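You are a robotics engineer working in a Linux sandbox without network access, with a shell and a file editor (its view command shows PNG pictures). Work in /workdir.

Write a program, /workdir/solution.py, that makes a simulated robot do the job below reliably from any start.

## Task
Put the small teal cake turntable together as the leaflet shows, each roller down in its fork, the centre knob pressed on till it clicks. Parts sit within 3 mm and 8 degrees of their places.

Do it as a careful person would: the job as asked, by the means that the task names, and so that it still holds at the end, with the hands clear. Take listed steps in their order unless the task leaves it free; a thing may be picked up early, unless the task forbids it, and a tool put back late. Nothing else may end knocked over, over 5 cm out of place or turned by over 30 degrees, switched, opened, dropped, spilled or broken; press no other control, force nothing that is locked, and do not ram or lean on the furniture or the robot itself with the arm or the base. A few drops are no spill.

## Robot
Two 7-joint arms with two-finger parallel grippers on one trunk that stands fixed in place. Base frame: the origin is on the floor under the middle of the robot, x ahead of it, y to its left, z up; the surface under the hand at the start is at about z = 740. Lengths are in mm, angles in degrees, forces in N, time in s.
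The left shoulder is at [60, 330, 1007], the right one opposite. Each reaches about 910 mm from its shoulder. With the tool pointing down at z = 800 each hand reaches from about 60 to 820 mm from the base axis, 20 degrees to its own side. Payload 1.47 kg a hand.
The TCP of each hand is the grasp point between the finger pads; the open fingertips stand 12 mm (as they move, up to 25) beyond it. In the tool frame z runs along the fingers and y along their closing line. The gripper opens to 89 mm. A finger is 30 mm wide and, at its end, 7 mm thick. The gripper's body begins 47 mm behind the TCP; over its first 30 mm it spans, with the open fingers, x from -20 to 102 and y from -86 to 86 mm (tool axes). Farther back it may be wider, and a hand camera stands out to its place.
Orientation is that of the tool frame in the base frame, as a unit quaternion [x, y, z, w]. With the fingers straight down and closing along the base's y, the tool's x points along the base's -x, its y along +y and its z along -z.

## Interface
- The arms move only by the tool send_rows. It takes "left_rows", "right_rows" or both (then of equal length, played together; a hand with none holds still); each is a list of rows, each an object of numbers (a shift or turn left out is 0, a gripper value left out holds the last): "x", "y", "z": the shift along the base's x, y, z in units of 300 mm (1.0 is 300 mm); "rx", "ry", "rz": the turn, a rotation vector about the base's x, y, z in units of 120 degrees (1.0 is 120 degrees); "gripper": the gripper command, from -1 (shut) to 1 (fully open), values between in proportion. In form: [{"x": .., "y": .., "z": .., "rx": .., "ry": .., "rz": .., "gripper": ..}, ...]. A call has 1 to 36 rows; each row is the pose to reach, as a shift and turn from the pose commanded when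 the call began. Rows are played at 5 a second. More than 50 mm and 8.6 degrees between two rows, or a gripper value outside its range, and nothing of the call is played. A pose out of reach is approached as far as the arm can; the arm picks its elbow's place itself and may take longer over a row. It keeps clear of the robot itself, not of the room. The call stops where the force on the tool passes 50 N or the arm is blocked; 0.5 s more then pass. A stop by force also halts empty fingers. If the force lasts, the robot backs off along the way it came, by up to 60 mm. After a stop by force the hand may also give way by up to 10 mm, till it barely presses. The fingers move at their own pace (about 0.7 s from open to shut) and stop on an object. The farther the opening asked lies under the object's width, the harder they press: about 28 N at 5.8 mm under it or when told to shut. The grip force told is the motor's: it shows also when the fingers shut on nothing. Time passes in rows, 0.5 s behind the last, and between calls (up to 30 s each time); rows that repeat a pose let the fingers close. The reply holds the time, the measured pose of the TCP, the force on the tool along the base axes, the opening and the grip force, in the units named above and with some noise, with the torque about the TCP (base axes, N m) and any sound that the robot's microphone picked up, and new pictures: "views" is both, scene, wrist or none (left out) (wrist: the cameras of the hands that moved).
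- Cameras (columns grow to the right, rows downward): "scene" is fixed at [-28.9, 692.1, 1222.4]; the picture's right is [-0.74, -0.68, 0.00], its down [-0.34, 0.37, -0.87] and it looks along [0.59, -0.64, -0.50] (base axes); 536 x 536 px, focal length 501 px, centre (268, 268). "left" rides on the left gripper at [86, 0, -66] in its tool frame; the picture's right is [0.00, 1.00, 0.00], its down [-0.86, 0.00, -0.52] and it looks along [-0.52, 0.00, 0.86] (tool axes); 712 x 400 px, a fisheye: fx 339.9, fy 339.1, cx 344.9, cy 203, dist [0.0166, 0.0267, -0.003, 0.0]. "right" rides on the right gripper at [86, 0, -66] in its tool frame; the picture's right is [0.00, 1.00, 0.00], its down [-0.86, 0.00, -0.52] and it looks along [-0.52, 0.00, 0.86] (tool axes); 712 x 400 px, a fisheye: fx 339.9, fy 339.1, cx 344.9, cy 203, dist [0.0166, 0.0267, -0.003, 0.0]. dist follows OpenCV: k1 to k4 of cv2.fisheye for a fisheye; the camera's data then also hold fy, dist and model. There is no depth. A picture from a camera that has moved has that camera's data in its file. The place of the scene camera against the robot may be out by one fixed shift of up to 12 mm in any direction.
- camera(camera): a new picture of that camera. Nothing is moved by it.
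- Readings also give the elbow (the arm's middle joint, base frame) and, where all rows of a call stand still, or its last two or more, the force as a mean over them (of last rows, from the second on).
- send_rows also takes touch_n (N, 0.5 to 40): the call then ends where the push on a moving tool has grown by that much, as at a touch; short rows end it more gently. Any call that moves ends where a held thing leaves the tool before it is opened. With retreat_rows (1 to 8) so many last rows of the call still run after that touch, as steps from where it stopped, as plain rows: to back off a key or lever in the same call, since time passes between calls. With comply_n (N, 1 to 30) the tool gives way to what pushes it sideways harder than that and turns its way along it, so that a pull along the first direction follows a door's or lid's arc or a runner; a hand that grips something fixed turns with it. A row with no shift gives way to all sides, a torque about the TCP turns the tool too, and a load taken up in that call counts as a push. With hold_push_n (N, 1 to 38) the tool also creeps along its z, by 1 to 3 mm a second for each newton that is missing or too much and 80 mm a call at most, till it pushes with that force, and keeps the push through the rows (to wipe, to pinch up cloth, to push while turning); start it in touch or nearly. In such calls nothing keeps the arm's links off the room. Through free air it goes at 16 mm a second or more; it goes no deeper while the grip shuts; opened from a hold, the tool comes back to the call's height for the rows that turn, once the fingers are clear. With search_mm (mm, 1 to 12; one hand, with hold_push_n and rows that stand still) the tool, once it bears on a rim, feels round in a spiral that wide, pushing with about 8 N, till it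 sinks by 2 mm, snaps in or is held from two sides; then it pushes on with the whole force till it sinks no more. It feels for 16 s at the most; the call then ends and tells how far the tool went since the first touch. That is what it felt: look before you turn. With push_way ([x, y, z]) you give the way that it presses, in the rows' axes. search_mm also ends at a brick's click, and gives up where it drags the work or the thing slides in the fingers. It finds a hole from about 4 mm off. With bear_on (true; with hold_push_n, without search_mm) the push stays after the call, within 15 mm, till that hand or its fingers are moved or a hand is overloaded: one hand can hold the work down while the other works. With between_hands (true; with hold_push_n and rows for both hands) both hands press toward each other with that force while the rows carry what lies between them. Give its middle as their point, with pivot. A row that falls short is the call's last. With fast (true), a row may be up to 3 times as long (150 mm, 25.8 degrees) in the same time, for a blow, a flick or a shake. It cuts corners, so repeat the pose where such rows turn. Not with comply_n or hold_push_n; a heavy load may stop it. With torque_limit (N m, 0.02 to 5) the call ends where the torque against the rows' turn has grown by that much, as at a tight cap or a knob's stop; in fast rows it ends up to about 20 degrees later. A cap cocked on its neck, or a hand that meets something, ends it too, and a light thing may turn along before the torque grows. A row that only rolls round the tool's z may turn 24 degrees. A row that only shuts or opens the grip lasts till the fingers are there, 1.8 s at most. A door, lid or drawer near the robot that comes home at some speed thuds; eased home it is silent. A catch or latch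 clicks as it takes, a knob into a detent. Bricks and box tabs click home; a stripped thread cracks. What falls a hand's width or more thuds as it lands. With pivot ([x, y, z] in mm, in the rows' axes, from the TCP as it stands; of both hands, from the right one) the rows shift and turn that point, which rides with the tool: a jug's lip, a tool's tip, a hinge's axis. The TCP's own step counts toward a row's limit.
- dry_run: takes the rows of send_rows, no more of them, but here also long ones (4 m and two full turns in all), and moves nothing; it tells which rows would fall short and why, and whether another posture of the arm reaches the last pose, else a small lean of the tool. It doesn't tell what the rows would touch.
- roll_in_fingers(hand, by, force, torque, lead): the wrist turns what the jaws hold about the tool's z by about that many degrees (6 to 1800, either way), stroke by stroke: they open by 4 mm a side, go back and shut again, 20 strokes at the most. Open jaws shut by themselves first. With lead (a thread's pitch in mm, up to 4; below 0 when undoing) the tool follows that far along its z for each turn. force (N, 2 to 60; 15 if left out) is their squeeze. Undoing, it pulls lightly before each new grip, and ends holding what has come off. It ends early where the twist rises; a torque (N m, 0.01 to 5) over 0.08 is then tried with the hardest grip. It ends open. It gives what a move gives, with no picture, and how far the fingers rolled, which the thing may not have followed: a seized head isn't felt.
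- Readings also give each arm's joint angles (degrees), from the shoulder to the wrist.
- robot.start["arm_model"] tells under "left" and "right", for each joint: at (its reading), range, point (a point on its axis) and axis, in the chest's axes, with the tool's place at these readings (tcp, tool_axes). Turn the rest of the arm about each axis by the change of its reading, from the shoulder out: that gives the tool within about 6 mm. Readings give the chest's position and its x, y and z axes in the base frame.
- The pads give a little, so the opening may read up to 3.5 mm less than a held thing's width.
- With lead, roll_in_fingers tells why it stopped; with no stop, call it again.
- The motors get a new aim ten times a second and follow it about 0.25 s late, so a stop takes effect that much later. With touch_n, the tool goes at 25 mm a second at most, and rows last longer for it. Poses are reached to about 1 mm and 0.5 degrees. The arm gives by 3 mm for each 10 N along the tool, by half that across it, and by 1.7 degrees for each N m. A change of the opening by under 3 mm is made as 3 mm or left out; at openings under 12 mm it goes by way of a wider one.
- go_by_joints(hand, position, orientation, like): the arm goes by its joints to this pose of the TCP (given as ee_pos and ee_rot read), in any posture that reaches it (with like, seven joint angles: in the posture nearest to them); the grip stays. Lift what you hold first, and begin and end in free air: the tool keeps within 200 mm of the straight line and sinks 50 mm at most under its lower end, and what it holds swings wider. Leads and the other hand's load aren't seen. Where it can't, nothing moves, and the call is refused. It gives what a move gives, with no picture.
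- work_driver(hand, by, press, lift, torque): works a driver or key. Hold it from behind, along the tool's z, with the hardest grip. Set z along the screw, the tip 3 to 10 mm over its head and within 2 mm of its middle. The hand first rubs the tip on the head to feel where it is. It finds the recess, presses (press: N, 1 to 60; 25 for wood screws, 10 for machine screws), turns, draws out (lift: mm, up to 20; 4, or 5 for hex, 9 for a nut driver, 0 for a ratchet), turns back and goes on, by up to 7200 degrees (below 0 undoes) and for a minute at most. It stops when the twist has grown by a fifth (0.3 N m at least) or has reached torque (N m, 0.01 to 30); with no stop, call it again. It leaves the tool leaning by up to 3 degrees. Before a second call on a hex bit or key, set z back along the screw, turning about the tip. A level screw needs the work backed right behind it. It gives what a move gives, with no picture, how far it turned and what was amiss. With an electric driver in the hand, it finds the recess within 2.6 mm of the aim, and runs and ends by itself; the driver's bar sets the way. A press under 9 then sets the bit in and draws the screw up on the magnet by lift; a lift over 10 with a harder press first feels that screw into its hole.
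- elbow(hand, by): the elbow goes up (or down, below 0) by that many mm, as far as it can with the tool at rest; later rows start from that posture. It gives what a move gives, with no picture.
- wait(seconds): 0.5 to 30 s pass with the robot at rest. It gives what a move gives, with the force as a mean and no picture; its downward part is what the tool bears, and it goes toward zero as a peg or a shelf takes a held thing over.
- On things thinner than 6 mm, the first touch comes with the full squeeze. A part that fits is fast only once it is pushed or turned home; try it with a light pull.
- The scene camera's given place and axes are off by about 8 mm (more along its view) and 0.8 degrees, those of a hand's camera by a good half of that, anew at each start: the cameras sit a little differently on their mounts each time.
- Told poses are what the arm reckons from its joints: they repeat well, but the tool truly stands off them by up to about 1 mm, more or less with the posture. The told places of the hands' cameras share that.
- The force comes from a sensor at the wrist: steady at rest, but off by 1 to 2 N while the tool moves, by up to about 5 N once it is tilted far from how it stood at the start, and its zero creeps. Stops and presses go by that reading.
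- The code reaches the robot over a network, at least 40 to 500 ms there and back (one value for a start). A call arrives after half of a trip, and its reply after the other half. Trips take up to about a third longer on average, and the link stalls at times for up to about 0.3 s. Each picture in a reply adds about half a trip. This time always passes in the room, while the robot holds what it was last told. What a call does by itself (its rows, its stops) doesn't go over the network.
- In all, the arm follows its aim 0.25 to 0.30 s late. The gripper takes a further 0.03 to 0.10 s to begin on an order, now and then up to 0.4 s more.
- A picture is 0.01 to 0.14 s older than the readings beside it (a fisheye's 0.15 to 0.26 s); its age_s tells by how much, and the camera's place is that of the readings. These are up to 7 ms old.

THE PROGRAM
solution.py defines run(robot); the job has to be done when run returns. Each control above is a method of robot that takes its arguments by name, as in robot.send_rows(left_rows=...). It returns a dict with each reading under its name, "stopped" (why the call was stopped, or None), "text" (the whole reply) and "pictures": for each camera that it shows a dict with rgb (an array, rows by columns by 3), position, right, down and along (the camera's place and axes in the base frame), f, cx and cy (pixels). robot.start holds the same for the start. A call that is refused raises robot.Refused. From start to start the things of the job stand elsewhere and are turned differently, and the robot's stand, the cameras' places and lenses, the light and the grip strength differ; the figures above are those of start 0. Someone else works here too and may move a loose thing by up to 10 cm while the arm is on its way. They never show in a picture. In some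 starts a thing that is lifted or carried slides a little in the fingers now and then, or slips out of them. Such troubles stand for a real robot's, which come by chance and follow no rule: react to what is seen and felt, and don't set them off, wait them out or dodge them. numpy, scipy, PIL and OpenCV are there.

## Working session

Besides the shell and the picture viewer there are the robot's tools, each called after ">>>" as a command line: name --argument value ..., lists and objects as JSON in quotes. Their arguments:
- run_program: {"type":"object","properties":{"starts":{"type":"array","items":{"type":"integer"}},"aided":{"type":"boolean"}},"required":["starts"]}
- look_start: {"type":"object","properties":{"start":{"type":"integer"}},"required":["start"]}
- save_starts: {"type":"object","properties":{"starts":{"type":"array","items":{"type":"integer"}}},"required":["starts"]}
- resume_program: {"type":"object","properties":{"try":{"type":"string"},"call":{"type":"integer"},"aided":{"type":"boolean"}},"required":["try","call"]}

Start 0 reads:
time: 0.0
left_ee_pos: [397.9, 318.0, 1058.0]
left_ee_rot: [0.0, 1.0, 0.0, 0.0]
left_contact_force: [0.0, 0.0, 0.0]
left_torque: [0.0, 0.0, 0.0]
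left_grip_width: 88.7
left_grip_force: 0.1
left_joint angles: [45.3, -34.1, -32.4, 127.3, -17.6, 82.8, -160.2]
left_elbow: [-10.1, 440.0, 1274.0]
right_ee_pos: [461.0, -35.8, 1020.5]
right_ee_rot: [-0.001, 1.0, -0.001, 0.0]
right_contact_force: [0.0, 0.0, 0.0]
right_torque: [0.0, 0.0, 0.0]
right_grip_width: 88.7
right_grip_force: 0.1
right_joint angles: [16.2, 4.0, 20.8, 103.6, -1.6, 72.7, -142.7]
right_elbow: [120.8, -293.1, 1295.9]
chest position: [0.0, 0.2, 1007.1]
chest axes: [[1.0, 0.0, 0.0], [0.0, 1.0, 0.0], [0.0, 0.0, 1.0]]
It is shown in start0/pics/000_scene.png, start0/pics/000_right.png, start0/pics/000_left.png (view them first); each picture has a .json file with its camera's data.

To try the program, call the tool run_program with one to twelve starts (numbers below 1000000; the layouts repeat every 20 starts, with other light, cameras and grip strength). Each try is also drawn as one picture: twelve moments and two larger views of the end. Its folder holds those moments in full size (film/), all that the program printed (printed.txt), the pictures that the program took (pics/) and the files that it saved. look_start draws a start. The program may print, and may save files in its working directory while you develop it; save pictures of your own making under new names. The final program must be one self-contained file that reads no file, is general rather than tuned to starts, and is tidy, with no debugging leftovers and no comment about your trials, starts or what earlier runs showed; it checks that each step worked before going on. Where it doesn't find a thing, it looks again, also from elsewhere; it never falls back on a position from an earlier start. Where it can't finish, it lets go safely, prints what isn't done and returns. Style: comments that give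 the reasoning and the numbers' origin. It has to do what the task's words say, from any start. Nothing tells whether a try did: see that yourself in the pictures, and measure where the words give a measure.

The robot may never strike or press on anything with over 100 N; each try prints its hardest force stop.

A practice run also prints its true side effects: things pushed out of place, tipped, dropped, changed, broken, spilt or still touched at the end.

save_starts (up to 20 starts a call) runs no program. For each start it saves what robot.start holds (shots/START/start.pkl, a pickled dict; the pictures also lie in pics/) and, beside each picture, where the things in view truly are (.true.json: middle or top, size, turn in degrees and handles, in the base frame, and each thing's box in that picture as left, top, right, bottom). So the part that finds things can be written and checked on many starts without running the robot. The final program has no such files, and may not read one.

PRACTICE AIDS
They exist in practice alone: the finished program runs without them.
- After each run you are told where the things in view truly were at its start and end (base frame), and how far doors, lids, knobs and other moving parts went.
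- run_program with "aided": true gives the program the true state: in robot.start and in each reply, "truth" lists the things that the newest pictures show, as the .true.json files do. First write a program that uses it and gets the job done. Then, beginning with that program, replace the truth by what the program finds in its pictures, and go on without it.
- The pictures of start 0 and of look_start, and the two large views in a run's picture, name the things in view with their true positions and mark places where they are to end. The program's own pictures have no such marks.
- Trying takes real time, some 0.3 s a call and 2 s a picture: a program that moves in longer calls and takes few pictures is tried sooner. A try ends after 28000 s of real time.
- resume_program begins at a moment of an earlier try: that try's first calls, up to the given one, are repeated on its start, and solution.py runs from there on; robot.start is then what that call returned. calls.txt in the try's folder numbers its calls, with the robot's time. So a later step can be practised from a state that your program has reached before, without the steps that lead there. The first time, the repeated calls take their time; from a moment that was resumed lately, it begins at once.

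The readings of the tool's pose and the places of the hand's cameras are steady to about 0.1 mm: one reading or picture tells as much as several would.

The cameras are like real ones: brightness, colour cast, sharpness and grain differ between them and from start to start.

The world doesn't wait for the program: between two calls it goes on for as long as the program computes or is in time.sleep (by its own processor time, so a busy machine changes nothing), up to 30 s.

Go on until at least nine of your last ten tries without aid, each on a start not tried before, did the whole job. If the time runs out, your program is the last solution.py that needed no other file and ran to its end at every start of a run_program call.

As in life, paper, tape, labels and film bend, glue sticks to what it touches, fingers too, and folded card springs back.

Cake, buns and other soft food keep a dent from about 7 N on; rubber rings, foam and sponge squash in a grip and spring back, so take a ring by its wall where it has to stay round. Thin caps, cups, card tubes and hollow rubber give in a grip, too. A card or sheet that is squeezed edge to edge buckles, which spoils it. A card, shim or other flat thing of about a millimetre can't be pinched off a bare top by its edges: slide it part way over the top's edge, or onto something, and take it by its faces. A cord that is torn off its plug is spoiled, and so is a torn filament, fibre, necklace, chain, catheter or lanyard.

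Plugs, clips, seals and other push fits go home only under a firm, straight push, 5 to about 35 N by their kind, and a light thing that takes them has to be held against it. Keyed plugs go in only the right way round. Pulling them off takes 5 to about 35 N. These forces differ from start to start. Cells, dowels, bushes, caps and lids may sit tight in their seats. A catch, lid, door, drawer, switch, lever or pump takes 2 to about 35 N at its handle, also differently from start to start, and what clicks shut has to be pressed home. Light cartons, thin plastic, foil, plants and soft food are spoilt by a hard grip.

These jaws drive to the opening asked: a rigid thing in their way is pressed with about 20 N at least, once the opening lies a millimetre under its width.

```bash
cd /workdir; ls -laR . | head -50; cat start0/pics/*.json; nproc; free -g; python3 -c "import cv2, numpy, scipy; print(cv2.__version__, numpy.__version__, scipy.__version__)"
```

```text
.:
total 16
drwxr-xr-x  4 agent agent 4096 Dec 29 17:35 .
drwxr-xr-x 22 root  root  4096 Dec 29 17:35 ..
drwxr-xr-x  2 agent agent 4096 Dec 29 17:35 pics
drwxr-xr-x  3 agent agent 4096 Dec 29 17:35 start0

./pics:
total 8
drwxr-xr-x 2 agent agent 4096 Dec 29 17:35 .
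drwxr-xr-x 4 agent agent 4096 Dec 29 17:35 ..

./start0:
total 12
drwxr-xr-x 3 agent agent 4096 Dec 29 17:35 .
drwxr-xr-x 4 agent agent 4096 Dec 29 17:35 ..
drwxr-xr-x 2 agent agent 4096 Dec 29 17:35 pics

./start0/pics:
total 1264
drwxr-xr-x 2 agent agent   4096 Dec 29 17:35 .
drwxr-xr-x 3 agent agent   4096 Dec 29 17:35 ..
-rw-r--r-- 1 agent agent    263 Jan  1  1970 000_left.json
-rw-r--r-- 1 agent agent 397149 Jan  1  1970 000_left.png
-rw-r--r-- 1 agent agent    263 Jan  1  1970 000_right.json
-rw-r--r-- 1 agent agent 460855 Jan  1  1970 000_right.png
-rw-r--r-- 1 agent agent    195 Jan  1  1970 000_scene.json
-rw-r--r-- 1 agent agent 413456 Jan  1  1970 000_scene.png
{"position": [311.8, 318.3, 1124.4], "right": [0.0004, 1.0, -0.0002], "down": [0.856, -0.0004, 0.517], "along": [0.517, -0.0004, -0.856], "f": 339.9, "cx": 344.9, "cy": 203.0, "fy": 339.1, "dist": [0.0166, 0.0267, -0.003, 0.0], "model": "fisheye", "age_s": 0.178}{"position": [374.5, -35.4, 1086.7], "right": [-0.0009, 1.0, -0.0016], "down": [0.856, 0.0016, 0.517], "along": [0.517, -0.0009, -0.856], "f": 339.9, "cx": 344.9, "cy": 203.0, "fy": 339.1, "dist": [0.0166, 0.0267, -0.003, 0.0], "model": "fisheye", "age_s": 0.225}{"position": [-28.9, 692.1, 1222.4], "right": [-0.7374, -0.6755, 0.0], "down": [-0.3356, 0.3663, -0.8679], "along": [0.5862, -0.64, -0.4968], "f": 500.7, "cx": 268.0, "cy": 268.0, "age_s": 0.042}2
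               total        used        free      shared  buff/cache   available
Mem:               3           0           3           0           0           3
Swap:              0           0           0
4.12.0 2.3.5 1.16.1
```

View /workdir/start0/pics/000_scene.png

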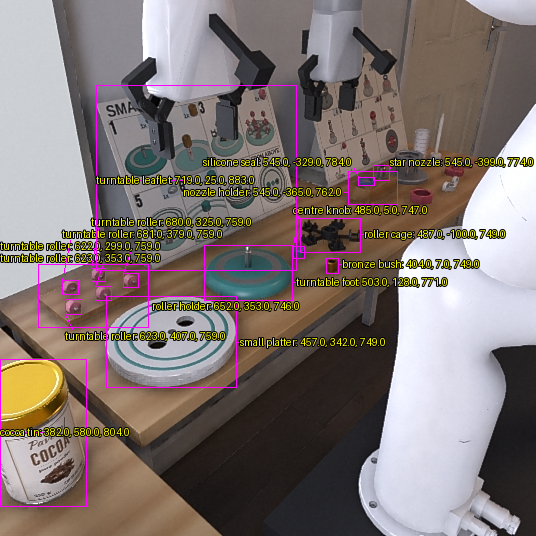

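View /workdir/start0/pics/000_right.png

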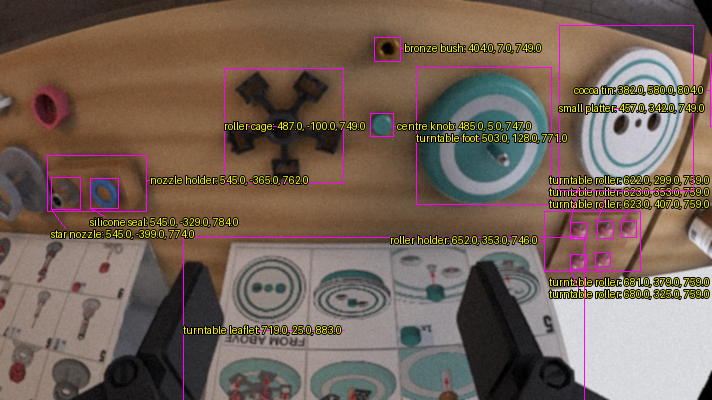

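View /workdir/start0/pics/000_left.png

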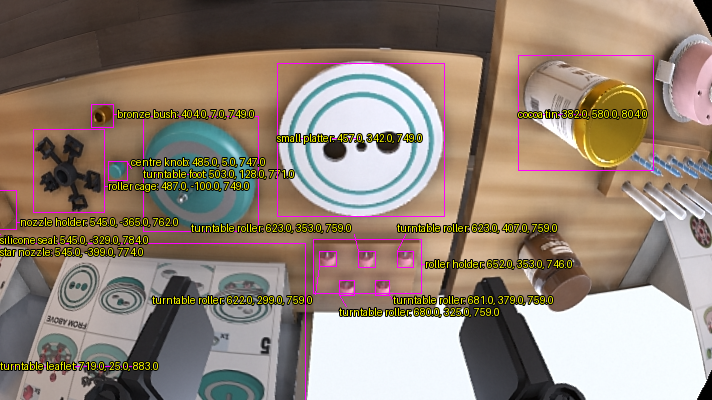

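>>> save_starts --starts '[0,1,2,3,4,5,6,7,8,9,10,11,12,13,14,15,16,17,18,19]'

```text
shots/0: start.pkl, pics/000_scene.true.json, pics/000_right.true.json, pics/000_left.true.json
shots/1: start.pkl, pics/000_scene.true.json, pics/000_right.true.json, pics/000_left.true.json
shots/2: start.pkl, pics/000_scene.true.json, pics/000_right.true.json, pics/000_left.true.json
shots/3: start.pkl, pics/000_scene.true.json, pics/000_right.true.json, pics/000_left.true.json
shots/4: start.pkl, pics/000_scene.true.json, pics/000_right.true.json, pics/000_left.true.json
shots/5: start.pkl, pics/000_scene.true.json, pics/000_right.true.json, pics/000_left.true.json
shots/6: start.pkl, pics/000_scene.true.json, pics/000_right.true.json, pics/000_left.true.json
shots/7: start.pkl, pics/000_scene.true.json, pics/000_right.true.json, pics/000_left.true.json
shots/8: start.pkl, pics/000_scene.true.json, pics/000_right.true.json, pics/000_left.true.json
shots/9: start.pkl, pics/000_scene.true.json, pics/000_right.true.json, pics/000_left.true.json
shots/10: start.pkl, pics/000_scene.true.json, pics/000_right.true.json, pics/000_left.true.json
shots/11: start.pkl, pics/000_scene.true.json, pics/000_right.true.json, pics/000_left.true.json
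shots/12: start.pkl, pics/000_scene.true.json, pics/000_right.true.json, pics/000_left.true.json
shots/13: start.pkl, pics/000_scene.true.json, pics/000_right.true.json, pics/000_left.true.json
shots/14: start.pkl, pics/000_scene.true.json, pics/000_right.true.json, pics/000_left.true.json
shots/15: start.pkl, pics/000_scene.true.json, pics/000_right.true.json, pics/000_left.true.json
shots/16: start.pkl, pics/000_scene.true.json, pics/000_right.true.json, pics/000_left.true.json
shots/17: start.pkl, pics/000_scene.true.json, pics/000_right.true.json, pics/000_left.true.json
shots/18: start.pkl, pics/000_scene.true.json, pics/000_right.true.json, pics/000_left.true.json
shots/19: start.pkl, pics/000_scene.true.json, pics/000_right.true.json, pics/000_left.true.json
```

```bash
cd /workdir; ls -R shots/0; cat shots/0/pics/000_scene.true.json; echo; python3 -c "
import pickle
d=pickle.load(open('shots/0/start.pkl','rb'))
for k,v in d.items():
    if k=='pictures':
        for c,p in v.items(): print(c,{a:(b if a!='rgb' else b.shape) for a,b in p.items()})
    else: print(k,':',v)
"
```

```text
shots/0:
pics
start.pkl

shots/0/pics:
000_left.json
000_left.png
000_left.true.json
000_right.json
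000_right.png
000_right.true.json
000_scene.json
000_scene.png
000_scene.true.json
{"time_s": 0.0, "things": [{"name": "turntable foot", "centre": [503.0, 128.0, 771.0], "size": [160.0, 160.0, 62.0], "yaw": -84.0, "tilt": 0, "foot_top_z": [740.0, 802.0], "box": [204, 245, 292, 300]}, {"name": "bronze bush", "centre": [404.0, 7.0, 749.0], "size": [22.0, 22.0, 19.0], "yaw": -75.0, "tilt": 0, "foot_top_z": [740.0, 759.0], "box": [326, 258, 338, 273]}, {"name": "roller cage", "centre": [487.0, -100.0, 749.0], "size": [123.0, 129.0, 18.0], "yaw": -1.0, "tilt": 0, "foot_top_z": [740.0, 758.0], "box": [300, 218, 360, 252]}, {"name": "turntable roller", "centre": [623.0, 407.0, 759.0], "size": [22.0, 22.0, 26.0], "yaw": -90.0, "tilt": 90, "foot_top_z": [747.0, 771.0], "box": [65, 299, 81, 314]}, {"name": "turntable roller", "centre": [623.0, 353.0, 759.0], "size": [22.0, 22.0, 26.0], "yaw": -90.0, "tilt": 90, "foot_top_z": [747.0, 771.0], "box": [95, 286, 111, 300]}, {"name": "turntable roller", "centre": [622.0, 299.0, 759.0], "size": [22.0, 22.0, 26.0], "yaw": -90.0, "tilt": 90, "foot_top_z": [747.0, 771.0], "box": [123, 273, 138, 287]}, {"name": "turntable roller", "centre": [681.0, 379.0, 759.0], "size": [22.0, 22.0, 26.0], "yaw": -90.0, "tilt": 90, "foot_top_z": [747.0, 771.0], "box": [62, 280, 78, 294]}, {"name": "turntable roller", "centre": [680.0, 325.0, 759.0], "size": [22.0, 22.0, 26.0], "yaw": -90.0, "tilt": 90, "foot_top_z": [747.0, 771.0], "box": [91, 268, 105, 281]}, {"name": "small platter", "centre": [457.0, 342.0, 749.0], "size": [190.0, 190.0, 19.0], "yaw": 100.0, "tilt": 0, "foot_top_z": [740.0, 759.0], "box": [106, 296, 236, 387]}, {"name": "centre knob", "centre": [485.0, 5.0, 747.0], "size": [22.0, 22.0, 15.0], "yaw": 159.0, "tilt": 0, "foot_top_z": [740.0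, 755.0], "box": [293, 246, 304, 258]}, {"name": "turntable leaflet", "centre": [719.0, 25.0, 883.0], "size": [420.0, 145.0, 287.0], "yaw": -90.0, "tilt": 0, "foot_top_z": [740.0, 1027.0], "box": [96, 85, 296, 270]}, {"name": "cocoa tin", "centre": [382.0, 580.0, 804.0], "size": [86.0, 86.0, 128.0], "yaw": -90.0, "tilt": 0, "foot_top_z": [740.0, 868.0], "box": [0, 359, 86, 506]}, {"name": "silicone seal", "centre": [545.0, -329.0, 784.0], "size": [40.0, 40.0, 6.0], "yaw": -90.0, "tilt": 0, "foot_top_z": [781.0, 787.0], "box": [358, 177, 374, 185]}, {"name": "roller holder", "centre": [652.0, 353.0, 746.0], "size": [150.0, 100.0, 12.0], "yaw": -90.0, "tilt": 0, "foot_top_z": [740.0, 752.0], "box": [38, 264, 148, 327]}, {"name": "nozzle holder", "centre": [545.0, -365.0, 762.0], "size": [130.0, 60.0, 44.0], "yaw": -90.0, "tilt": 0, "foot_top_z": [740.0, 784.0], "box": [348, 171, 397, 204]}, {"name": "star nozzle", "centre": [545.0, -399.0, 774.0], "size": [39.0, 39.0, 57.0], "yaw": -90.0, "tilt": 0, "foot_top_z": [746.0, 803.0], "box": [373, 165, 389, 180]}]}
stopped : None
text : time: 0.0
left_ee_pos: [397.9, 318.0, 1058.0]
left_ee_rot: [0.0, 1.0, 0.0, 0.0]
left_contact_force: [0.0, 0.0, 0.0]
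left_torque: [0.0, 0.0, 0.0]
left_grip_width: 88.7
left_grip_force: 0.1
left_joint angles: [45.3, -34.1, -32.4, 127.3, -17.6, 82.8, -160.2]
left_elbow: [-10.1, 440.0, 1274.0]
right_ee_pos: [461.0, -35.8, 1020.5]
right_ee_rot: [-0.001, 1.0, -0.001, 0.0]
right_contact_force: [0.0, 0.0, 0.0]
right_torque: [0.0, 0.0, 0.0]
right_grip_width: 88.7
right_grip_force: 0.1
right_joint angles: [16.2, 4.0, 20.8, 103.6, -1.6, 72.7, -142.7]
right_elbow: [120.8, -293.1, 1295.9]
chest position: [0.0, 0.2, 1007.1]
chest axes: [[1.0, 0.0, 0.0], [0.0, 1.0, 0.0], [0.0, 0.0, 1.0]]
time : 0.0
left_ee_pos : [397.9, 318.0, 1058.0]
left_ee_rot : [0.0, 1.0, 0.0, 0.0]
left_contact_force : [0.0, 0.0, 0.0]
left_torque : [0.0, 0.0, 0.0]
left_grip_width : 88.7
left_grip_force : 0.1
left_joint angles : [45.3, -34.1, -32.4, 127.3, -17.6, 82.8, -160.2]
left_elbow : [-10.1, 440.0, 1274.0]
right_ee_pos : [461.0, -35.8, 1020.5]
right_ee_rot : [-0.001, 1.0, -0.001, 0.0]
right_contact_force : [0.0, 0.0, 0.0]
right_torque : [0.0, 0.0, 0.0]
right_grip_width : 88.7
right_grip_force : 0.1
right_joint angles : [16.2, 4.0, 20.8, 103.6, -1.6, 72.7, -142.7]
right_elbow : [120.8, -293.1, 1295.9]
chest position : [0.0, 0.2, 1007.1]
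chest axes : [[1.0, 0.0, 0.0], [0.0, 1.0, 0.0], [0.0, 0.0, 1.0]]
scene {'position': array([ -28.9,  692.1, 1222.4]), 'right': array([-0.7374, -0.6755,  0.    ]), 'down': array([-0.3356,  0.3663, -0.8679]), 'along': array([ 0.5862, -0.64  , -0.4968]), 'f': 500.7, 'cx': 268.0, 'cy': 268.0, 'age_s': 0.042, 'rgb': (536, 536, 3)}
right {'position': array([ 374.5,  -35.4, 1086.7]), 'right': array([-9.0e-04,  1.0e+00, -1.6e-03]), 'down': array([0.856 , 0.0016, 0.517 ]), 'along': array([ 0.517 , -0.0009, -0.856 ]), 'f': 339.9, 'cx': 344.9, 'cy': 203.0, 'fy': 339.1, 'dist': array([ 0.0166,  0.0267, -0.003 ,  0.    ]), 'model': 'fisheye', 'age_s': 0.225, 'rgb': (400, 712, 3)}
left {'position': array([ 311.8,  318.3, 1124.4]), 'right': array([ 4.e-04,  1.e+00, -2.e-04]), 'down': array([ 8.56e-01, -4.00e-04,  5.17e-01]), 'along': array([ 5.17e-01, -4.00e-04, -8.56e-01]), 'f': 339.9, 'cx': 344.9, 'cy': 203.0, 'fy': 339.1, 'dist': array([ 0.0166,  0.0267, -0.003 ,  0.    ]), 'model': 'fisheye', 'age_s': 0.178, 'rgb': (400, 712, 3)}
arm_model : {'left': {'at': [45.3, -34.09, -32.41, 127.32, -17.61, 82.8, -160.16], 'range': [[-175.0, 175.0], [-116.0, 118.0], [-175.0, 175.0], [-3.0, 181.0], [-175.0, 175.0], [-95.0, 178.0], [-175.0, 175.0]], 'point': [[60.0, 330.0, 0.0], [60.0, 330.0, 0.0], [-55.5, 446.7, 242.6], [-9.7, 440.4, 267.5], [326.6, 344.0, 297.7], [326.6, 344.0, 297.7], [398.0, 318.1, 200.7]], 'axis': [[0.0, 0.0, -1.0], [0.7107, 0.7035, 0.0], [0.3943, -0.3984, -0.8281], [0.2878, 0.9093, -0.3004], [-0.9331, 0.3369, 0.1257], [0.3396, 0.9406, -0.0002], [0.0005, 0.0001, 1.0]], 'slides': [False, False, False, False, False, False, False], 'tcp': [398.0, 318.1, 50.9], 'tool_axes': [[-1.0, 0.0002, 0.0005], [0.0002, 1.0, -0.0001], [-0.0005, -0.0001, -1.0]]}, 'right': {'at': [16.2, 3.99,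 20.81, 103.64, -1.56, 72.68, -142.66], 'range': [[-175.0, 175.0], [-116.0, 118.0], [-175.0, 175.0], [-3.0, 181.0], [-175.0, 175.0], [-95.0, 178.0], [-175.0, 175.0]], 'point': [[60.0, -330.0, 0.0], [60.0, -330.0, 0.0], [79.6, -324.3, 292.3], [121.4, -292.7, 288.9], [400.7, -81.7, 260.5], [400.7, -81.7, 260.5], [461.0, -35.7, 163.5]], 'axis': [[0.0, 0.0, 1.0], [-0.279, 0.9603, 0.0], [0.0669, 0.0194, 0.9976], [-0.6011, 0.7988, 0.0247], [0.7581, 0.5798, -0.2986], [-0.6078, 0.7941, -0.0012], [0.0, -0.0016, -1.0]], 'slides': [False, False, False, False, False, False, False], 'tcp': [461.0, -35.9, 13.7], 'tool_axes': [[-1.0, -0.0015, 0.0001], [-0.0015, 1.0, -0.0016], [0.0, -0.0016, -1.0]]}}
```

```bash
cd /workdir; python3 -c "
import json,pickle
for s in range(20):
    T={}
    for c in ['scene','left','right']:
        for t in json.load(open(f'shots/{s}/pics/000_{c}.true.json'))['things']:
            T.setdefault((t['name'],tuple(t['centre'])),[t,[]])[1].append(c[0])
    d=pickle.load(open(f'shots/{s}/start.pkl','rb'))
    print('==',s,d['left_ee_pos'],d['right_ee_pos'],d['chest position'])
    rol=[]
    oth=[]
    for (n,c),(t,cams) in sorted(T.items()):
        if n=='turntable roller': rol.append(t);continue
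        if n in('turntable foot','bronze bush','roller cage','small platter','centre knob','roller holder','turntable leaflet'):
            print('  ',n,[int(x) for x in c],[int(x) for x in t['size']],int(t['yaw']),''.join(cams),end=';')
        else: oth.append(n)
    print()
    print('   rollers',len(rol),rol[0]['size'],rol[0]['yaw'],rol[0]['foot_top_z'],oth)
"
```

```text
== 0 [397.9, 318.0, 1058.0] [461.0, -35.8, 1020.5] [0.0, 0.2, 1007.1]
   bronze bush [404, 7, 749] [22, 22, 19] -75 slr;   centre knob [485, 5, 747] [22, 22, 15] 159 slr;   roller cage [487, -100, 749] [123, 129, 18] -1 slr;   roller holder [652, 353, 746] [150, 100, 12] -90 slr;   small platter [457, 342, 749] [190, 190, 19] 100 slr;   turntable foot [503, 128, 771] [160, 160, 62] -84 slr;   turntable leaflet [719, 25, 883] [420, 145, 287] -90 slr;
   rollers 5 [22.0, 22.0, 26.0] -90.0 [747.0, 771.0] ['cocoa tin', 'nozzle holder', 'silicone seal', 'star nozzle']
== 1 [376.4, 269.5, 1089.8] [461.9, -29.0, 1001.3] [0.1, 0.0, 1007.0]
   bronze bush [495, 8, 749] [22, 22, 19] 121 slr;   centre knob [441, -78, 747] [22, 22, 15] -137 slr;   roller cage [596, -162, 749] [123, 129, 18] -84 slr;   small platter [556, 357, 749] [190, 190, 19] 174 slr;   turntable foot [590, 142, 771] [160, 160, 62] -88 slr;   turntable leaflet [769, 25, 883] [420, 145, 287] -90 slr;
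   rollers 5 [22.0, 22.0, 26.0] -88.0 [747.0, 771.0] ['cocoa tin', 'nozzle holder', 'silicone seal']
== 2 [403.0, 396.8, 1084.3] [462.0, -28.7, 1051.2] [0.0, 0.1, 1006.9]
   bronze bush [584, 182, 749] [22, 22, 19] 178 slr;   centre knob [405, 64, 747] [22, 22, 15] -53 slr;   roller cage [514, -189, 749] [123, 129, 18] 21 slr;   roller holder [685, 350, 746] [150, 100, 12] -90 slr;   small platter [498, 362, 749] [190, 190, 19] -162 slr;   turntable foot [521, 56, 771] [160, 160, 62] -92 slr;   turntable leaflet [699, -23, 883] [420, 145, 287] -90 slr;
   rollers 5 [22.0, 22.0, 26.0] -90.0 [747.0, 771.0] ['birthday candle', 'choc spread jar', 'cocoa tin', 'silicone seal']
== 3 [386.0, 511.3, 1065.3] [462.9, 5.0, 1029.3] [-0.0, 0.2, 1006.9]
   bronze bush [338, 193, 749] [22, 22, 19] 83 slr;   centre knob [362, 337, 747] [22, 22, 15] -147 slr;   roller cage [445, -39, 749] [123, 129, 18] 164 slr;   small platter [465, 468, 749] [190, 190, 19] -86 slr;   turntable foot [470, 165, 771] [160, 160, 62] -86 slr;   turntable leaflet [668, 112, 883] [420, 145, 287] -90 slr;
   rollers 5 [22.0, 22.0, 26.0] -87.0 [747.0, 771.0] ['choc spread jar', 'cocoa tin', 'nozzle holder', 'silicone seal', 'star nozzle']
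== 4 [491.1, 405.2, 1063.1] [483.1, -82.9, 1088.9] [-0.0, 0.1, 1006.9]
   bronze bush [608, 5, 749] [22, 22, 19] 25 slr;   centre knob [374, 13, 747] [22, 22, 15] -161 slr;   roller cage [481, -134, 749] [123, 129, 18] -26 slr;   roller holder [689, 340, 746] [150, 100, 12] -95 slr;   small platter [512, 344, 749] [190, 190, 19] -92 slr;   turntable foot [491, 112, 771] [160, 160, 62] -86 slr;   turntable leaflet [719, 25, 883] [420, 145, 287] -90 slr;
   rollers 5 [22.0, 22.0, 26.0] -95.0 [747.0, 771.0] ['birthday candle', 'choc spread jar', 'cocoa tin', 'silicone seal']
== 5 [447.0, 444.8, 1060.4] [462.9, 13.9, 1010.2] [-0.1, 0.0, 1006.9]
   bronze bush [293, -45, 749] [22, 22, 19] -16 slr;   centre knob [311, 140, 747] [22, 22, 15] -154 slr;   roller cage [421, -102, 749] [123, 129, 18] 56 slr;   roller holder [582, 422, 746] [150, 100, 12] -85 slr;   small platter [393, 382, 749] [190, 190, 19] -172 slr;   turntable foot [443, 152, 771] [160, 160, 62] -90 slr;   turntable leaflet [619, 75, 883] [420, 145, 287] -90 slr;
   rollers 5 [22.0, 22.0, 26.0] -85.0 [747.0, 771.0] ['choc spread jar', 'cocoa tin', 'nozzle holder', 'silicone seal']
== 6 [418.2, 458.1, 1016.0] [462.9, 1.1, 997.0] [-0.1, 0.1, 1006.8]
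   bronze bush [489, 2, 749] [22, 22, 19] 95 slr;   centre knob [340, 145, 747] [22, 22, 15] -155 slr;   roller cage [440, -104, 749] [123, 129, 18] -97 slr;   roller holder [624, 395, 746] [150, 100, 12] -105 slr;   small platter [418, 364, 749] [190, 190, 19] -89 slr;   turntable foot [469, 117, 771] [160, 160, 62] -84 slr;   turntable leaflet [658, 23, 883] [420, 145, 287] -87 slr;
   rollers 5 [22.0, 22.0, 26.0] -105.0 [747.0, 771.0] ['birthday candle', 'choc spread jar', 'cocoa tin', 'silicone seal']
== 7 [393.7, 376.6, 1087.0] [488.5, -65.9, 1036.7] [-0.1, 0.0, 1006.9]
   bronze bush [377, -72, 749] [22, 22, 19] 1 slr;   centre knob [484, -50, 747] [22, 22, 15] -80 slr;   roller cage [453, -190, 749] [123, 129, 18] 130 slr;   roller holder [628, 358, 746] [150, 100, 12] -93 slr;   small platter [450, 342, 749] [190, 190, 19] 82 slr;   turntable foot [456, 69, 771] [160, 160, 62] -98 slr;   turntable leaflet [641, -10, 883] [420, 145, 287] -89 slr;
   rollers 5 [22.0, 22.0, 26.0] -93.0 [747.0, 771.0] ['choc spread jar', 'cocoa tin', 'nozzle holder', 'silicone seal']
== 8 [500.2, 415.5, 995.2] [462.3, 12.8, 1089.3] [-0.1, 0.2, 1007.1]
   bronze bush [411, 3, 749] [22, 22, 19] -55 slr;   centre knob [391, -84, 747] [22, 22, 15] -18 slr;   roller cage [534, -50, 749] [123, 129, 18] 83 slr;   roller holder [661, 359, 746] [150, 100, 12] -77 slr;   small platter [448, 353, 749] [190, 190, 19] 64 slr;   turntable foot [504, 123, 771] [160, 160, 62] -4 slr;   turntable leaflet [719, 25, 883] [420, 145, 287] -90 slr;
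   rollers 5 [22.0, 22.0, 26.0] -77.0 [747.0, 771.0] ['birthday candle', 'cake pillar', 'choc spread jar', 'cocoa tin']
== 9 [470.2, 402.8, 1072.5] [460.7, -45.2, 1016.3] [-0.1, 0.0, 1007.0]
   bronze bush [273, 1, 749] [22, 22, 19] -29 slr;   centre knob [503, -13, 747] [22, 22, 15] -151 slr;   roller cage [377, -143, 749] [123, 129, 18] 122 slr;   roller holder [582, 357, 746] [150, 100, 12] -88 slr;   small platter [391, 289, 749] [190, 190, 19] -95 slr;   turntable foot [389, 43, 771] [160, 160, 62] -180 slr;   turntable leaflet [612, 9, 883] [420, 145, 287] -91 slr;
   rollers 5 [22.0, 22.0, 26.0] -88.0 [747.0, 771.0] ['choc spread jar', 'cocoa tin', 'nozzle holder', 'silicone seal']
== 10 [431.3, 375.8, 1070.7] [492.9, -15.0, 1064.1] [-0.1, -0.0, 1007.0]
   bronze bush [588, 38, 749] [22, 22, 19] -40 slr;   centre knob [475, 208, 747] [22, 22, 15] 111 slr;   roller cage [482, -143, 749] [123, 129, 18] 117 slr;   roller holder [680, 392, 746] [150, 100, 12] -98 slr;   small platter [476, 381, 749] [190, 190, 19] 68 slr;   turntable foot [459, 53, 771] [160, 160, 62] -4 slr;   turntable leaflet [719, 75, 883] [420, 145, 287] -90 slr;
   rollers 5 [22.0, 22.0, 26.0] -98.0 [747.0, 771.0] ['cocoa tin', 'nozzle holder', 'silicone seal', 'star nozzle']
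== 11 [430.7, 315.5, 1022.7] [462.2, -21.7, 1001.5] [-0.1, -0.1, 1007.0]
   bronze bush [382, 177, 749] [22, 22, 19] -77 slr;   centre knob [608, -42, 747] [22, 22, 15] 78 slr;   roller cage [516, -160, 749] [123, 129, 18] 172 slr;   roller holder [676, 367, 746] [150, 100, 12] -89 slr;   small platter [488, 322, 749] [190, 190, 19] -100 slr;   turntable foot [516, 80, 771] [160, 160, 62] -80 slr;   turntable leaflet [719, 25, 883] [420, 145, 287] -90 slr;
   rollers 5 [22.0, 22.0, 26.0] -89.0 [747.0, 771.0] ['choc spread jar', 'cocoa tin', 'nozzle holder', 'silicone seal']
== 12 [374.8, 380.4, 1064.8] [390.4, -24.9, 1062.6] [0.1, -0.0, 1006.9]
   bronze bush [394, 141, 749] [22, 22, 19] 77 slr;   centre knob [582, 443, 747] [22, 22, 15] -90 slr;   roller cage [465, -148, 749] [123, 129, 18] -52 slr;   roller holder [675, 374, 746] [150, 100, 12] -94 slr;   small platter [493, 289, 749] [190, 190, 19] -1 slr;   turntable foot [517, 87, 771] [160, 160, 62] -82 slr;   turntable leaflet [706, 17, 883] [420, 145, 287] -91 slr;
   rollers 5 [22.0, 22.0, 26.0] -94.0 [747.0, 771.0] ['choc spread jar', 'cocoa tin', 'silicone seal']
== 13 [391.1, 363.7, 1046.3] [461.6, 33.3, 1014.6] [-0.0, -0.0, 1007.0]
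   bronze bush [314, -19, 749] [22, 22, 19] 170 slr;   centre knob [309, -83, 747] [22, 22, 15] -46 slr;   roller cage [438, -120, 749] [123, 129, 18] -6 slr;   roller holder [570, 351, 746] [150, 100, 12] -78 slr;   small platter [381, 357, 749] [190, 190, 19] 95 slr;   turntable foot [427, 82, 771] [160, 160, 62] -92 slr;   turntable leaflet [619, 25, 883] [420, 145, 287] -90 slr;
   rollers 5 [22.0, 22.0, 26.0] -78.0 [747.0, 771.0] ['birthday candle', 'choc spread jar', 'cocoa tin', 'silicone seal']
== 14 [389.0, 397.2, 1071.9] [462.5, 9.5, 1064.5] [0.0, 0.1, 1007.0]
   bronze bush [408, -30, 749] [22, 22, 19] 25 slr;   centre knob [514, -37, 747] [22, 22, 15] 90 slr;   roller cage [466, -164, 749] [123, 129, 18] -50 slr;   roller holder [685, 350, 746] [150, 100, 12] -90 slr;   small platter [522, 352, 749] [190, 190, 19] -178 slr;   turntable foot [517, 109, 771] [160, 160, 62] -103 slr;   turntable leaflet [719, 25, 883] [420, 145, 287] -90 slr;
   rollers 5 [22.0, 22.0, 26.0] -90.0 [747.0, 771.0] ['birthday candle', 'choc spread jar', 'cocoa tin', 'silicone seal']
== 15 [483.1, 421.2, 1023.6] [460.8, -36.0, 981.9] [0.0, 0.1, 1006.9]
   bronze bush [384, 36, 749] [22, 22, 19] -177 slr;   centre knob [381, 108, 747] [22, 22, 15] -90 slr;   roller cage [433, -138, 749] [123, 129, 18] 77 slr;   roller holder [667, 334, 746] [150, 100, 12] -88 slr;   small platter [491, 308, 749] [190, 190, 19] -97 slr;   turntable foot [509, 58, 771] [160, 160, 62] -80 slr;   turntable leaflet [705, -9, 883] [420, 145, 287] -93 slr;
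   rollers 5 [22.0, 22.0, 26.0] -88.0 [747.0, 771.0] ['birthday candle', 'choc spread jar', 'cocoa tin', 'silicone seal']
== 16 [448.1, 439.7, 1088.2] [463.2, 1.5, 1057.9] [0.1, 0.0, 1007.0]
   bronze bush [566, 169, 749] [22, 22, 19] 144 slr;   centre knob [378, -62, 747] [22, 22, 15] -156 slr;   roller cage [512, -103, 749] [123, 129, 18] 138 slr;   roller holder [682, 356, 746] [150, 100, 12] -83 slr;   small platter [485, 328, 749] [190, 190, 19] 72 slr;   turntable foot [447, 112, 771] [160, 160, 62] 89 slr;   turntable leaflet [706, 48, 883] [420, 145, 287] -89 slr;
   rollers 5 [22.0, 22.0, 26.0] -83.0 [747.0, 771.0] ['choc spread jar', 'cocoa tin', 'nozzle holder', 'silicone seal']
== 17 [368.9, 336.5, 1090.5] [458.9, -61.3, 1000.5] [0.0, -0.0, 1007.0]
   bronze bush [416, -143, 749] [22, 22, 19] -99 slr;   centre knob [373, 163, 747] [22, 22, 15] -90 slr;   roller cage [542, -119, 749] [123, 129, 18] -25 slr;   small platter [518, 326, 749] [190, 190, 19] -90 slr;   turntable foot [492, 97, 771] [160, 160, 62] -85 slr;   turntable leaflet [719, 25, 883] [420, 145, 287] -90 slr;
   rollers 5 [22.0, 22.0, 26.0] -91.0 [747.0, 771.0] ['cocoa tin', 'nozzle holder', 'nozzle ring', 'silicone seal', 'star nozzle']
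== 18 [440.6, 464.8, 1030.0] [462.3, -19.2, 1022.3] [-0.0, 0.0, 1006.8]
   bronze bush [386, 262, 749] [22, 22, 19] 130 slr;   centre knob [543, 267, 747] [22, 22, 15] -179 slr;   roller cage [484, -66, 749] [123, 129, 18] -84 slr;   roller holder [690, 384, 746] [150, 100, 12] -90 slr;   small platter [499, 415, 749] [190, 190, 19] 164 slr;   turntable foot [511, 158, 771] [160, 160, 62] -91 slr;   turntable leaflet [706, 17, 883] [420, 145, 287] -88 slr;
   rollers 5 [22.0, 22.0, 26.0] -90.0 [747.0, 771.0] ['birthday candle', 'choc spread jar', 'cocoa tin', 'silicone seal']
== 19 [432.0, 473.1, 1034.0] [463.0, -9.7, 1012.0] [0.1, 0.0, 1007.2]
   bronze bush [273, -162, 749] [22, 22, 19] 86 slr;   centre knob [267, 69, 747] [22, 22, 15] 41 slr;   roller cage [403, -94, 749] [123, 129, 18] -50 slr;   roller holder [558, 331, 746] [150, 100, 12] -94 slr;   small platter [376, 391, 749] [190, 190, 19] -175 slr;   turntable foot [414, 118, 771] [160, 160, 62] -109 slr;   turntable leaflet [619, 25, 883] [420, 145, 287] -90 slr;
   rollers 5 [22.0, 22.0, 26.0] -94.0 [747.0, 771.0] ['birthday candle', 'cake pillar', 'choc spread jar', 'cocoa tin']
```

```bash
cd /workdir; mkdir -p dev; python3 -c "
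import pickle,cv2,numpy as np
ims=[]
for s in [1,2,3,9]:
    d=pickle.load(open(f'shots/{s}/start.pkl','rb'))
    ims.append(np.hstack([d['pictures']['right']['rgb'],d['pictures']['left']['rgb']]))
cv2.imwrite('dev/a.png',np.vstack(ims)[:,:,::-1])
"
```

```text
(no output)
```

View /workdir/dev/a.png

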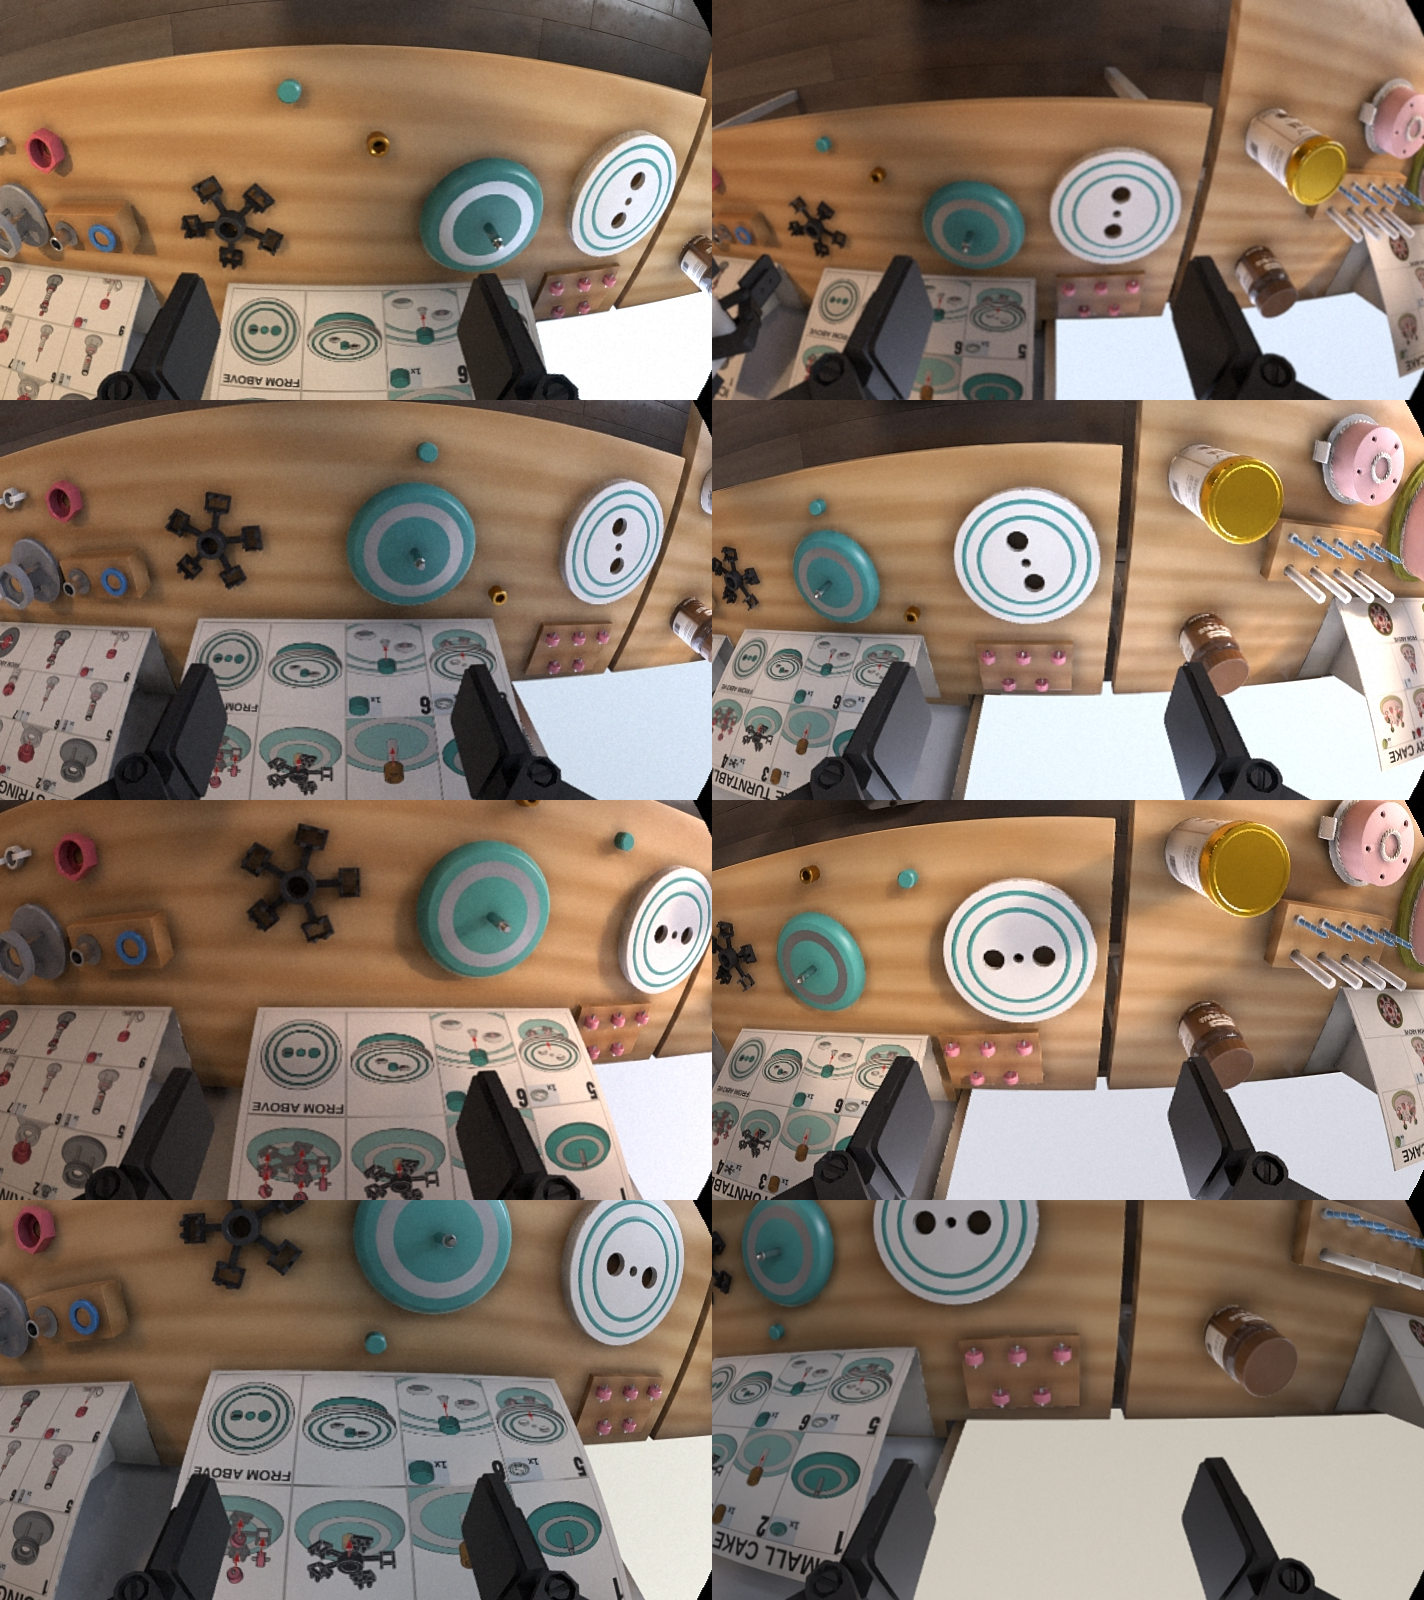

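```bash
cd /workdir; cat > dev/base.py <<'EOF'
import math, pickle
import numpy as np, cv2
from scipy.spatial.transform import Rotation as Rot

DOWN = Rot.from_quat([0, 1, 0, 0])
def down(yaw=0.0, pitch=0.0):
    return Rot.from_euler('z', yaw, degrees=True) * Rot.from_euler('y', -pitch, degrees=True) * DOWN

class Arm:
    def __init__(s, robot, name):
        s.robot, s.name = robot, name
        s.take(robot.start); s.sync()
    def take(s, r):
        s.r = r
        s.p = np.array(r[s.name + '_ee_pos'], float)
        s.R = Rot.from_quat(r[s.name + '_ee_rot'])
        s.f = np.array(r[s.name + '_contact_force'], float)
        s.w = r[s.name + '_grip_width']
    def sync(s):
        s.cp, s.cR = s.p.copy(), s.R
    def go(s, p=None, R=None, grip=None, step=45.0, turn=8.0, hold=0, **kw):
        p = s.cp if p is None else np.array(p, float)
        R = s.cR if R is None else R
        d = p - s.cp; rv = (R * s.cR.inv()).as_rotvec(degrees=True)
        n = max(1, math.ceil(np.linalg.norm(d) / step), math.ceil(np.linalg.norm(rv) / turn))
        fr = [(i + 1) / n for i in range(n)] + [1.0] * hold
        done = 0.0
        while fr:
            part, fr = fr[:36], fr[36:]
            rows = []
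            for t in part:
                a = d * (t - done) / 300; b = rv * (t - done) / 120
                row = dict(x=a[0], y=a[1], z=a[2], rx=b[0], ry=b[1], rz=b[2])
                if grip is not None: row['gripper'] = grip / 44.5 - 1
                rows.append({k: float(v) for k, v in row.items()})
            r = s.robot.send_rows(**{s.name + '_rows': rows}, **kw)
            s.take(r); done = part[-1]
            if r['stopped']:
                print('STOP', s.name, r['stopped']); s.sync(); return r
        s.cp, s.cR = p, R
        return r
    def pic(s):
        r = s.robot.camera(camera=s.name)
        return r['pictures'][s.name]
EOF
cat > dev/ex1.py <<'EOF'
def run(robot):
    L, Rr = Arm(robot, 'left'), Arm(robot, 'right')
    T = {t['name']: np.array(t['centre']) for t in robot.start['truth']}
    print(robot.start['truth'])
    out = {}
    def look(a, name, target, dist, yaw, pitch, off=0):
        R = down(yaw, pitch)
        along = R.apply(Rot.from_euler('y', -off, degrees=True).inv().apply([-0.517, 0, 0.856]))
        cam = np.array(target) - along * dist
        p = cam - R.apply([86, 0, -66])
        r = a.go(p, R, hold=2)
        print(name, p.round(), a.p, r['stopped'])
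        out[name] = a.pic()
        return r
    Rr.go([400, -60, 1020])
    L.go([400, 400, 1058])
    for y in (130, 25, -80):
        for z, x in ((935, 735), (805, 672)):
            r = look(Rr, f'leaf_{y}_{z}', [x, y, z], 190, 0, 30, 10)
    print(r['text'])
    Rr.go([400, -60, 950], down())
    look(Rr, 'cage', T['roller cage'], 130, 0, -15, 10)
    look(Rr, 'cage2', T['roller cage'], 130, 0, 10, 15)
    Rr.go(Rr.cp + [0, 0, 80])
    look(Rr, 'bush', T['bronze bush'], 125, 0, 0, 10)
    look(Rr, 'knob', T['centre knob'], 125, 0, 0, 10)
    Rr.go(Rr.cp + [0, 0, 120])
    look(Rr, 'foot', T['turntable foot'], 170, 0, 10, 12)
    Rr.go([400, -60, 1020], down())
    look(L, 'platter', T['small platter'], 170, 0, -15, 10)
    look(L, 'rollers', [640, 353, 759], 135, 0, 0, 10)
    look(L, 'rollers2', [622, 353, 759], 135, 0, 20, 20)
    pickle.dump(out, open('ex1.pkl', 'wb'))
EOF
cat dev/base.py dev/ex1.py > solution.py
```

```text
(no output)
```

>>> run_program --starts '[0]' --aided true

```text
start 0: the program ran to its end; ended at 41 s after 34 calls; force stops 0; side effects: none; picture: runs/002_start0/film.png
truly, at the start (base frame, mm): turntable foot middle [503.0, 128.0, 771.0], turned -84.0 degrees; bronze bush middle [404.0, 7.0, 749.0], turned -75.0 degrees; roller cage middle [487.0, -100.0, 749.0], turned -1.0 degrees; turntable roller middle [623.0, 407.0, 759.0], turned -90.0 degrees; turntable roller middle [623.0, 353.0, 759.0], turned -90.0 degrees; turntable roller middle [622.0, 299.0, 759.0], turned -90.0 degrees; turntable roller middle [681.0, 379.0, 759.0], turned -90.0 degrees; turntable roller middle [680.0, 325.0, 759.0], turned -90.0 degrees; small platter middle [457.0, 342.0, 749.0], turned 100.0 degrees; centre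 knob middle [485.0, 5.0, 747.0], turned 159.0 degrees; turntable leaflet middle [719.0, 25.0, 883.0], turned -90.0 degrees; cocoa tin middle [382.0, 580.0, 804.0], turned -90.0 degrees; silicone seal middle [545.0, -329.0, 784.0], turned -90.0 degrees; roller holder middle [652.0, 353.0, 746.0], turned -90.0 degrees; nozzle holder middle [545.0, -365.0, 762.0], turned -90.0 degrees; star nozzle middle [545.0, -399.0, 774.0], turned -90.0 degrees
truly, at the end (base frame, mm): turntable foot middle [503.0, 128.0, 771.0], turned -84.0 degrees; bronze bush middle [404.0, 7.0, 749.0], turned -75.0 degrees; roller cage middle [487.0, -100.0, 749.0], turned -1.0 degrees; turntable roller middle [623.0, 407.0, 759.0], turned -90.0 degrees; turntable roller middle [623.0, 353.0, 759.0], turned -90.0 degrees; turntable roller middle [622.0, 299.0, 759.0], turned -90.0 degrees; turntable roller middle [681.0, 379.0, 759.0], turned -90.0 degrees; turntable roller middle [680.0, 325.0, 759.0], turned -90.0 degrees; small platter middle [457.0, 342.0, 749.0], turned 100.0 degrees; centre knob middle [485.0, 5.0, 747.0], turned 159.0 degrees; roller holder middle [652.0, 353.0, 746.0], turned -90.0 degrees; choc spread jar middle [622.0, 630.0, 796.0], turned -90.0 degrees; turntable leaflet middle [719.0, 25.0, 883.0], turned -90.0 degrees; cocoa tin middle [382.0, 580.0, 804.0], turned -90.0 degrees; silicone seal middle [545.0, -329.0, 784.0], turned -90.0 degrees; cake pillar middle [498.0, 742.0, 798.0], turned -90.0 degrees
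 'tilt': 0, 'foot_top_z': [740.0, 755.0]}, {'name': 'turntable leaflet', 'centre': [719.0, 25.0, 883.0], 'size': [420.0, 145.0, 287.0], 'yaw': -90.0, 'tilt': 0, 'foot_top_z': [740.0, 1027.0]}, {'name': 'cocoa tin', 'centre': [382.0, 580.0, 804.0], 'size': [86.0, 86.0, 128.0], 'yaw': -90.0, 'tilt': 0, 'foot_top_z': [740.0, 868.0]}, {'name': 'silicone seal', 'centre': [545.0, -329.0, 784.0], 'size': [40.0, 40.0, 6.0], 'yaw': -90.0, 'tilt': 0, 'foot_top_z': [781.0, 787.0]}, {'name': 'roller holder', 'centre': [652.0, 353.0, 746.0], 'size': [150.0, 100.0, 12.0], 'yaw': -90.0, 'tilt': 0, 'foot_top_z': [740.0, 752.0]}, {'name': 'nozzle holder', 'centre': [545.0, -365.0, 762.0], 'size': [130.0, 60.0, 44.0], 'yaw': -90.0, 'tilt': 0, 'foot_top_z': [740.0, 784.0]}, {'name': 'star nozzle', 'centre': [545.0, -399.0, 774.0], 'size': [39.0, 39.0, 57.0], 'yaw': -90.0, 'tilt': 0, 'foot_top_z': [746.0, 803.0]}]
leaf_130_935 [ 695.  130. 1040.] [ 686.6  124.9 1040.8] None
leaf_130_805 [632. 130. 910.] [623.9 125.6 909.7] None
leaf_25_935 [ 695.   25. 1040.] [ 686.5   20.2 1039.3] None
leaf_25_805 [632.  25. 910.] [624.   20.6 909.7] None
leaf_-80_935 [ 695.  -80. 1040.] [ 686.6  -84.3 1039.7] None
leaf_-80_805 [632. -80. 910.] [623.9 -84.9 909.6] None
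time: 17.1
left_ee_pos: [399.9, 400.0, 1057.7]
left_ee_rot: [0.0, 1.0, 0.0, 0.0]
left_contact_force: [0.0, 0.0, 0.2]
left_mean force: [-0.02, -0.03, 0.18]
left_torque: [0.01, 0.0, 0.01]
left_grip_width: 88.7
left_grip_force: 0.1
left_joint angles: [43.8, -37.1, -40.7, 125.5, -23.3, 84.8, -168.4]
left_elbow: [-21.0, 455.0, 1265.0]
right_ee_pos: [623.9, -84.9, 909.6]
right_ee_rot: [-0.002, 0.968, 0.0, 0.253]
right_contact_force: [-0.6, 0.1, 0.3]
right_mean force: [-0.61, 0.28, -0.19]
right_torque: [-0.02, -0.05, -0.03]
right_grip_width: 88.7
right_grip_force: 0.1
right_joint angles: [11.6, 17.5, 14.2, 114.3, -37.8, 26.2, -125.1]
right_elbow: [190.9, -289.9, 1271.1]
right joints allow a turn about the tool's z of: [360.0, -50.0]
chest position: [0.0, 0.2, 1007.1]
chest axes: [[1.0, 0.0, 0.0], [0.0, 1.0, 0.0], [0.0, 0.0, 1.0]]
cage [ 539. -100.  792.] [ 532.  -105.1  791. ] None
cage2 [ 526. -100.  816.] [ 518.6 -104.3  814.8] None
bush [445.   7. 800.] [437.1   2.8 798.8] None
knob [526.   5. 798.] [5.185e+02 4.000e-01 7.971e+02] None
foot [516. 128. 869.] [509.2 123.9 868.8] None
platter [505. 342. 832.] [505.1 342.4 832.3] None
rollers [677. 353. 819.] [677.4 353.5 818.9] None
rollers2 [656. 353. 842.] [655.6 353.2 841.5] None
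```

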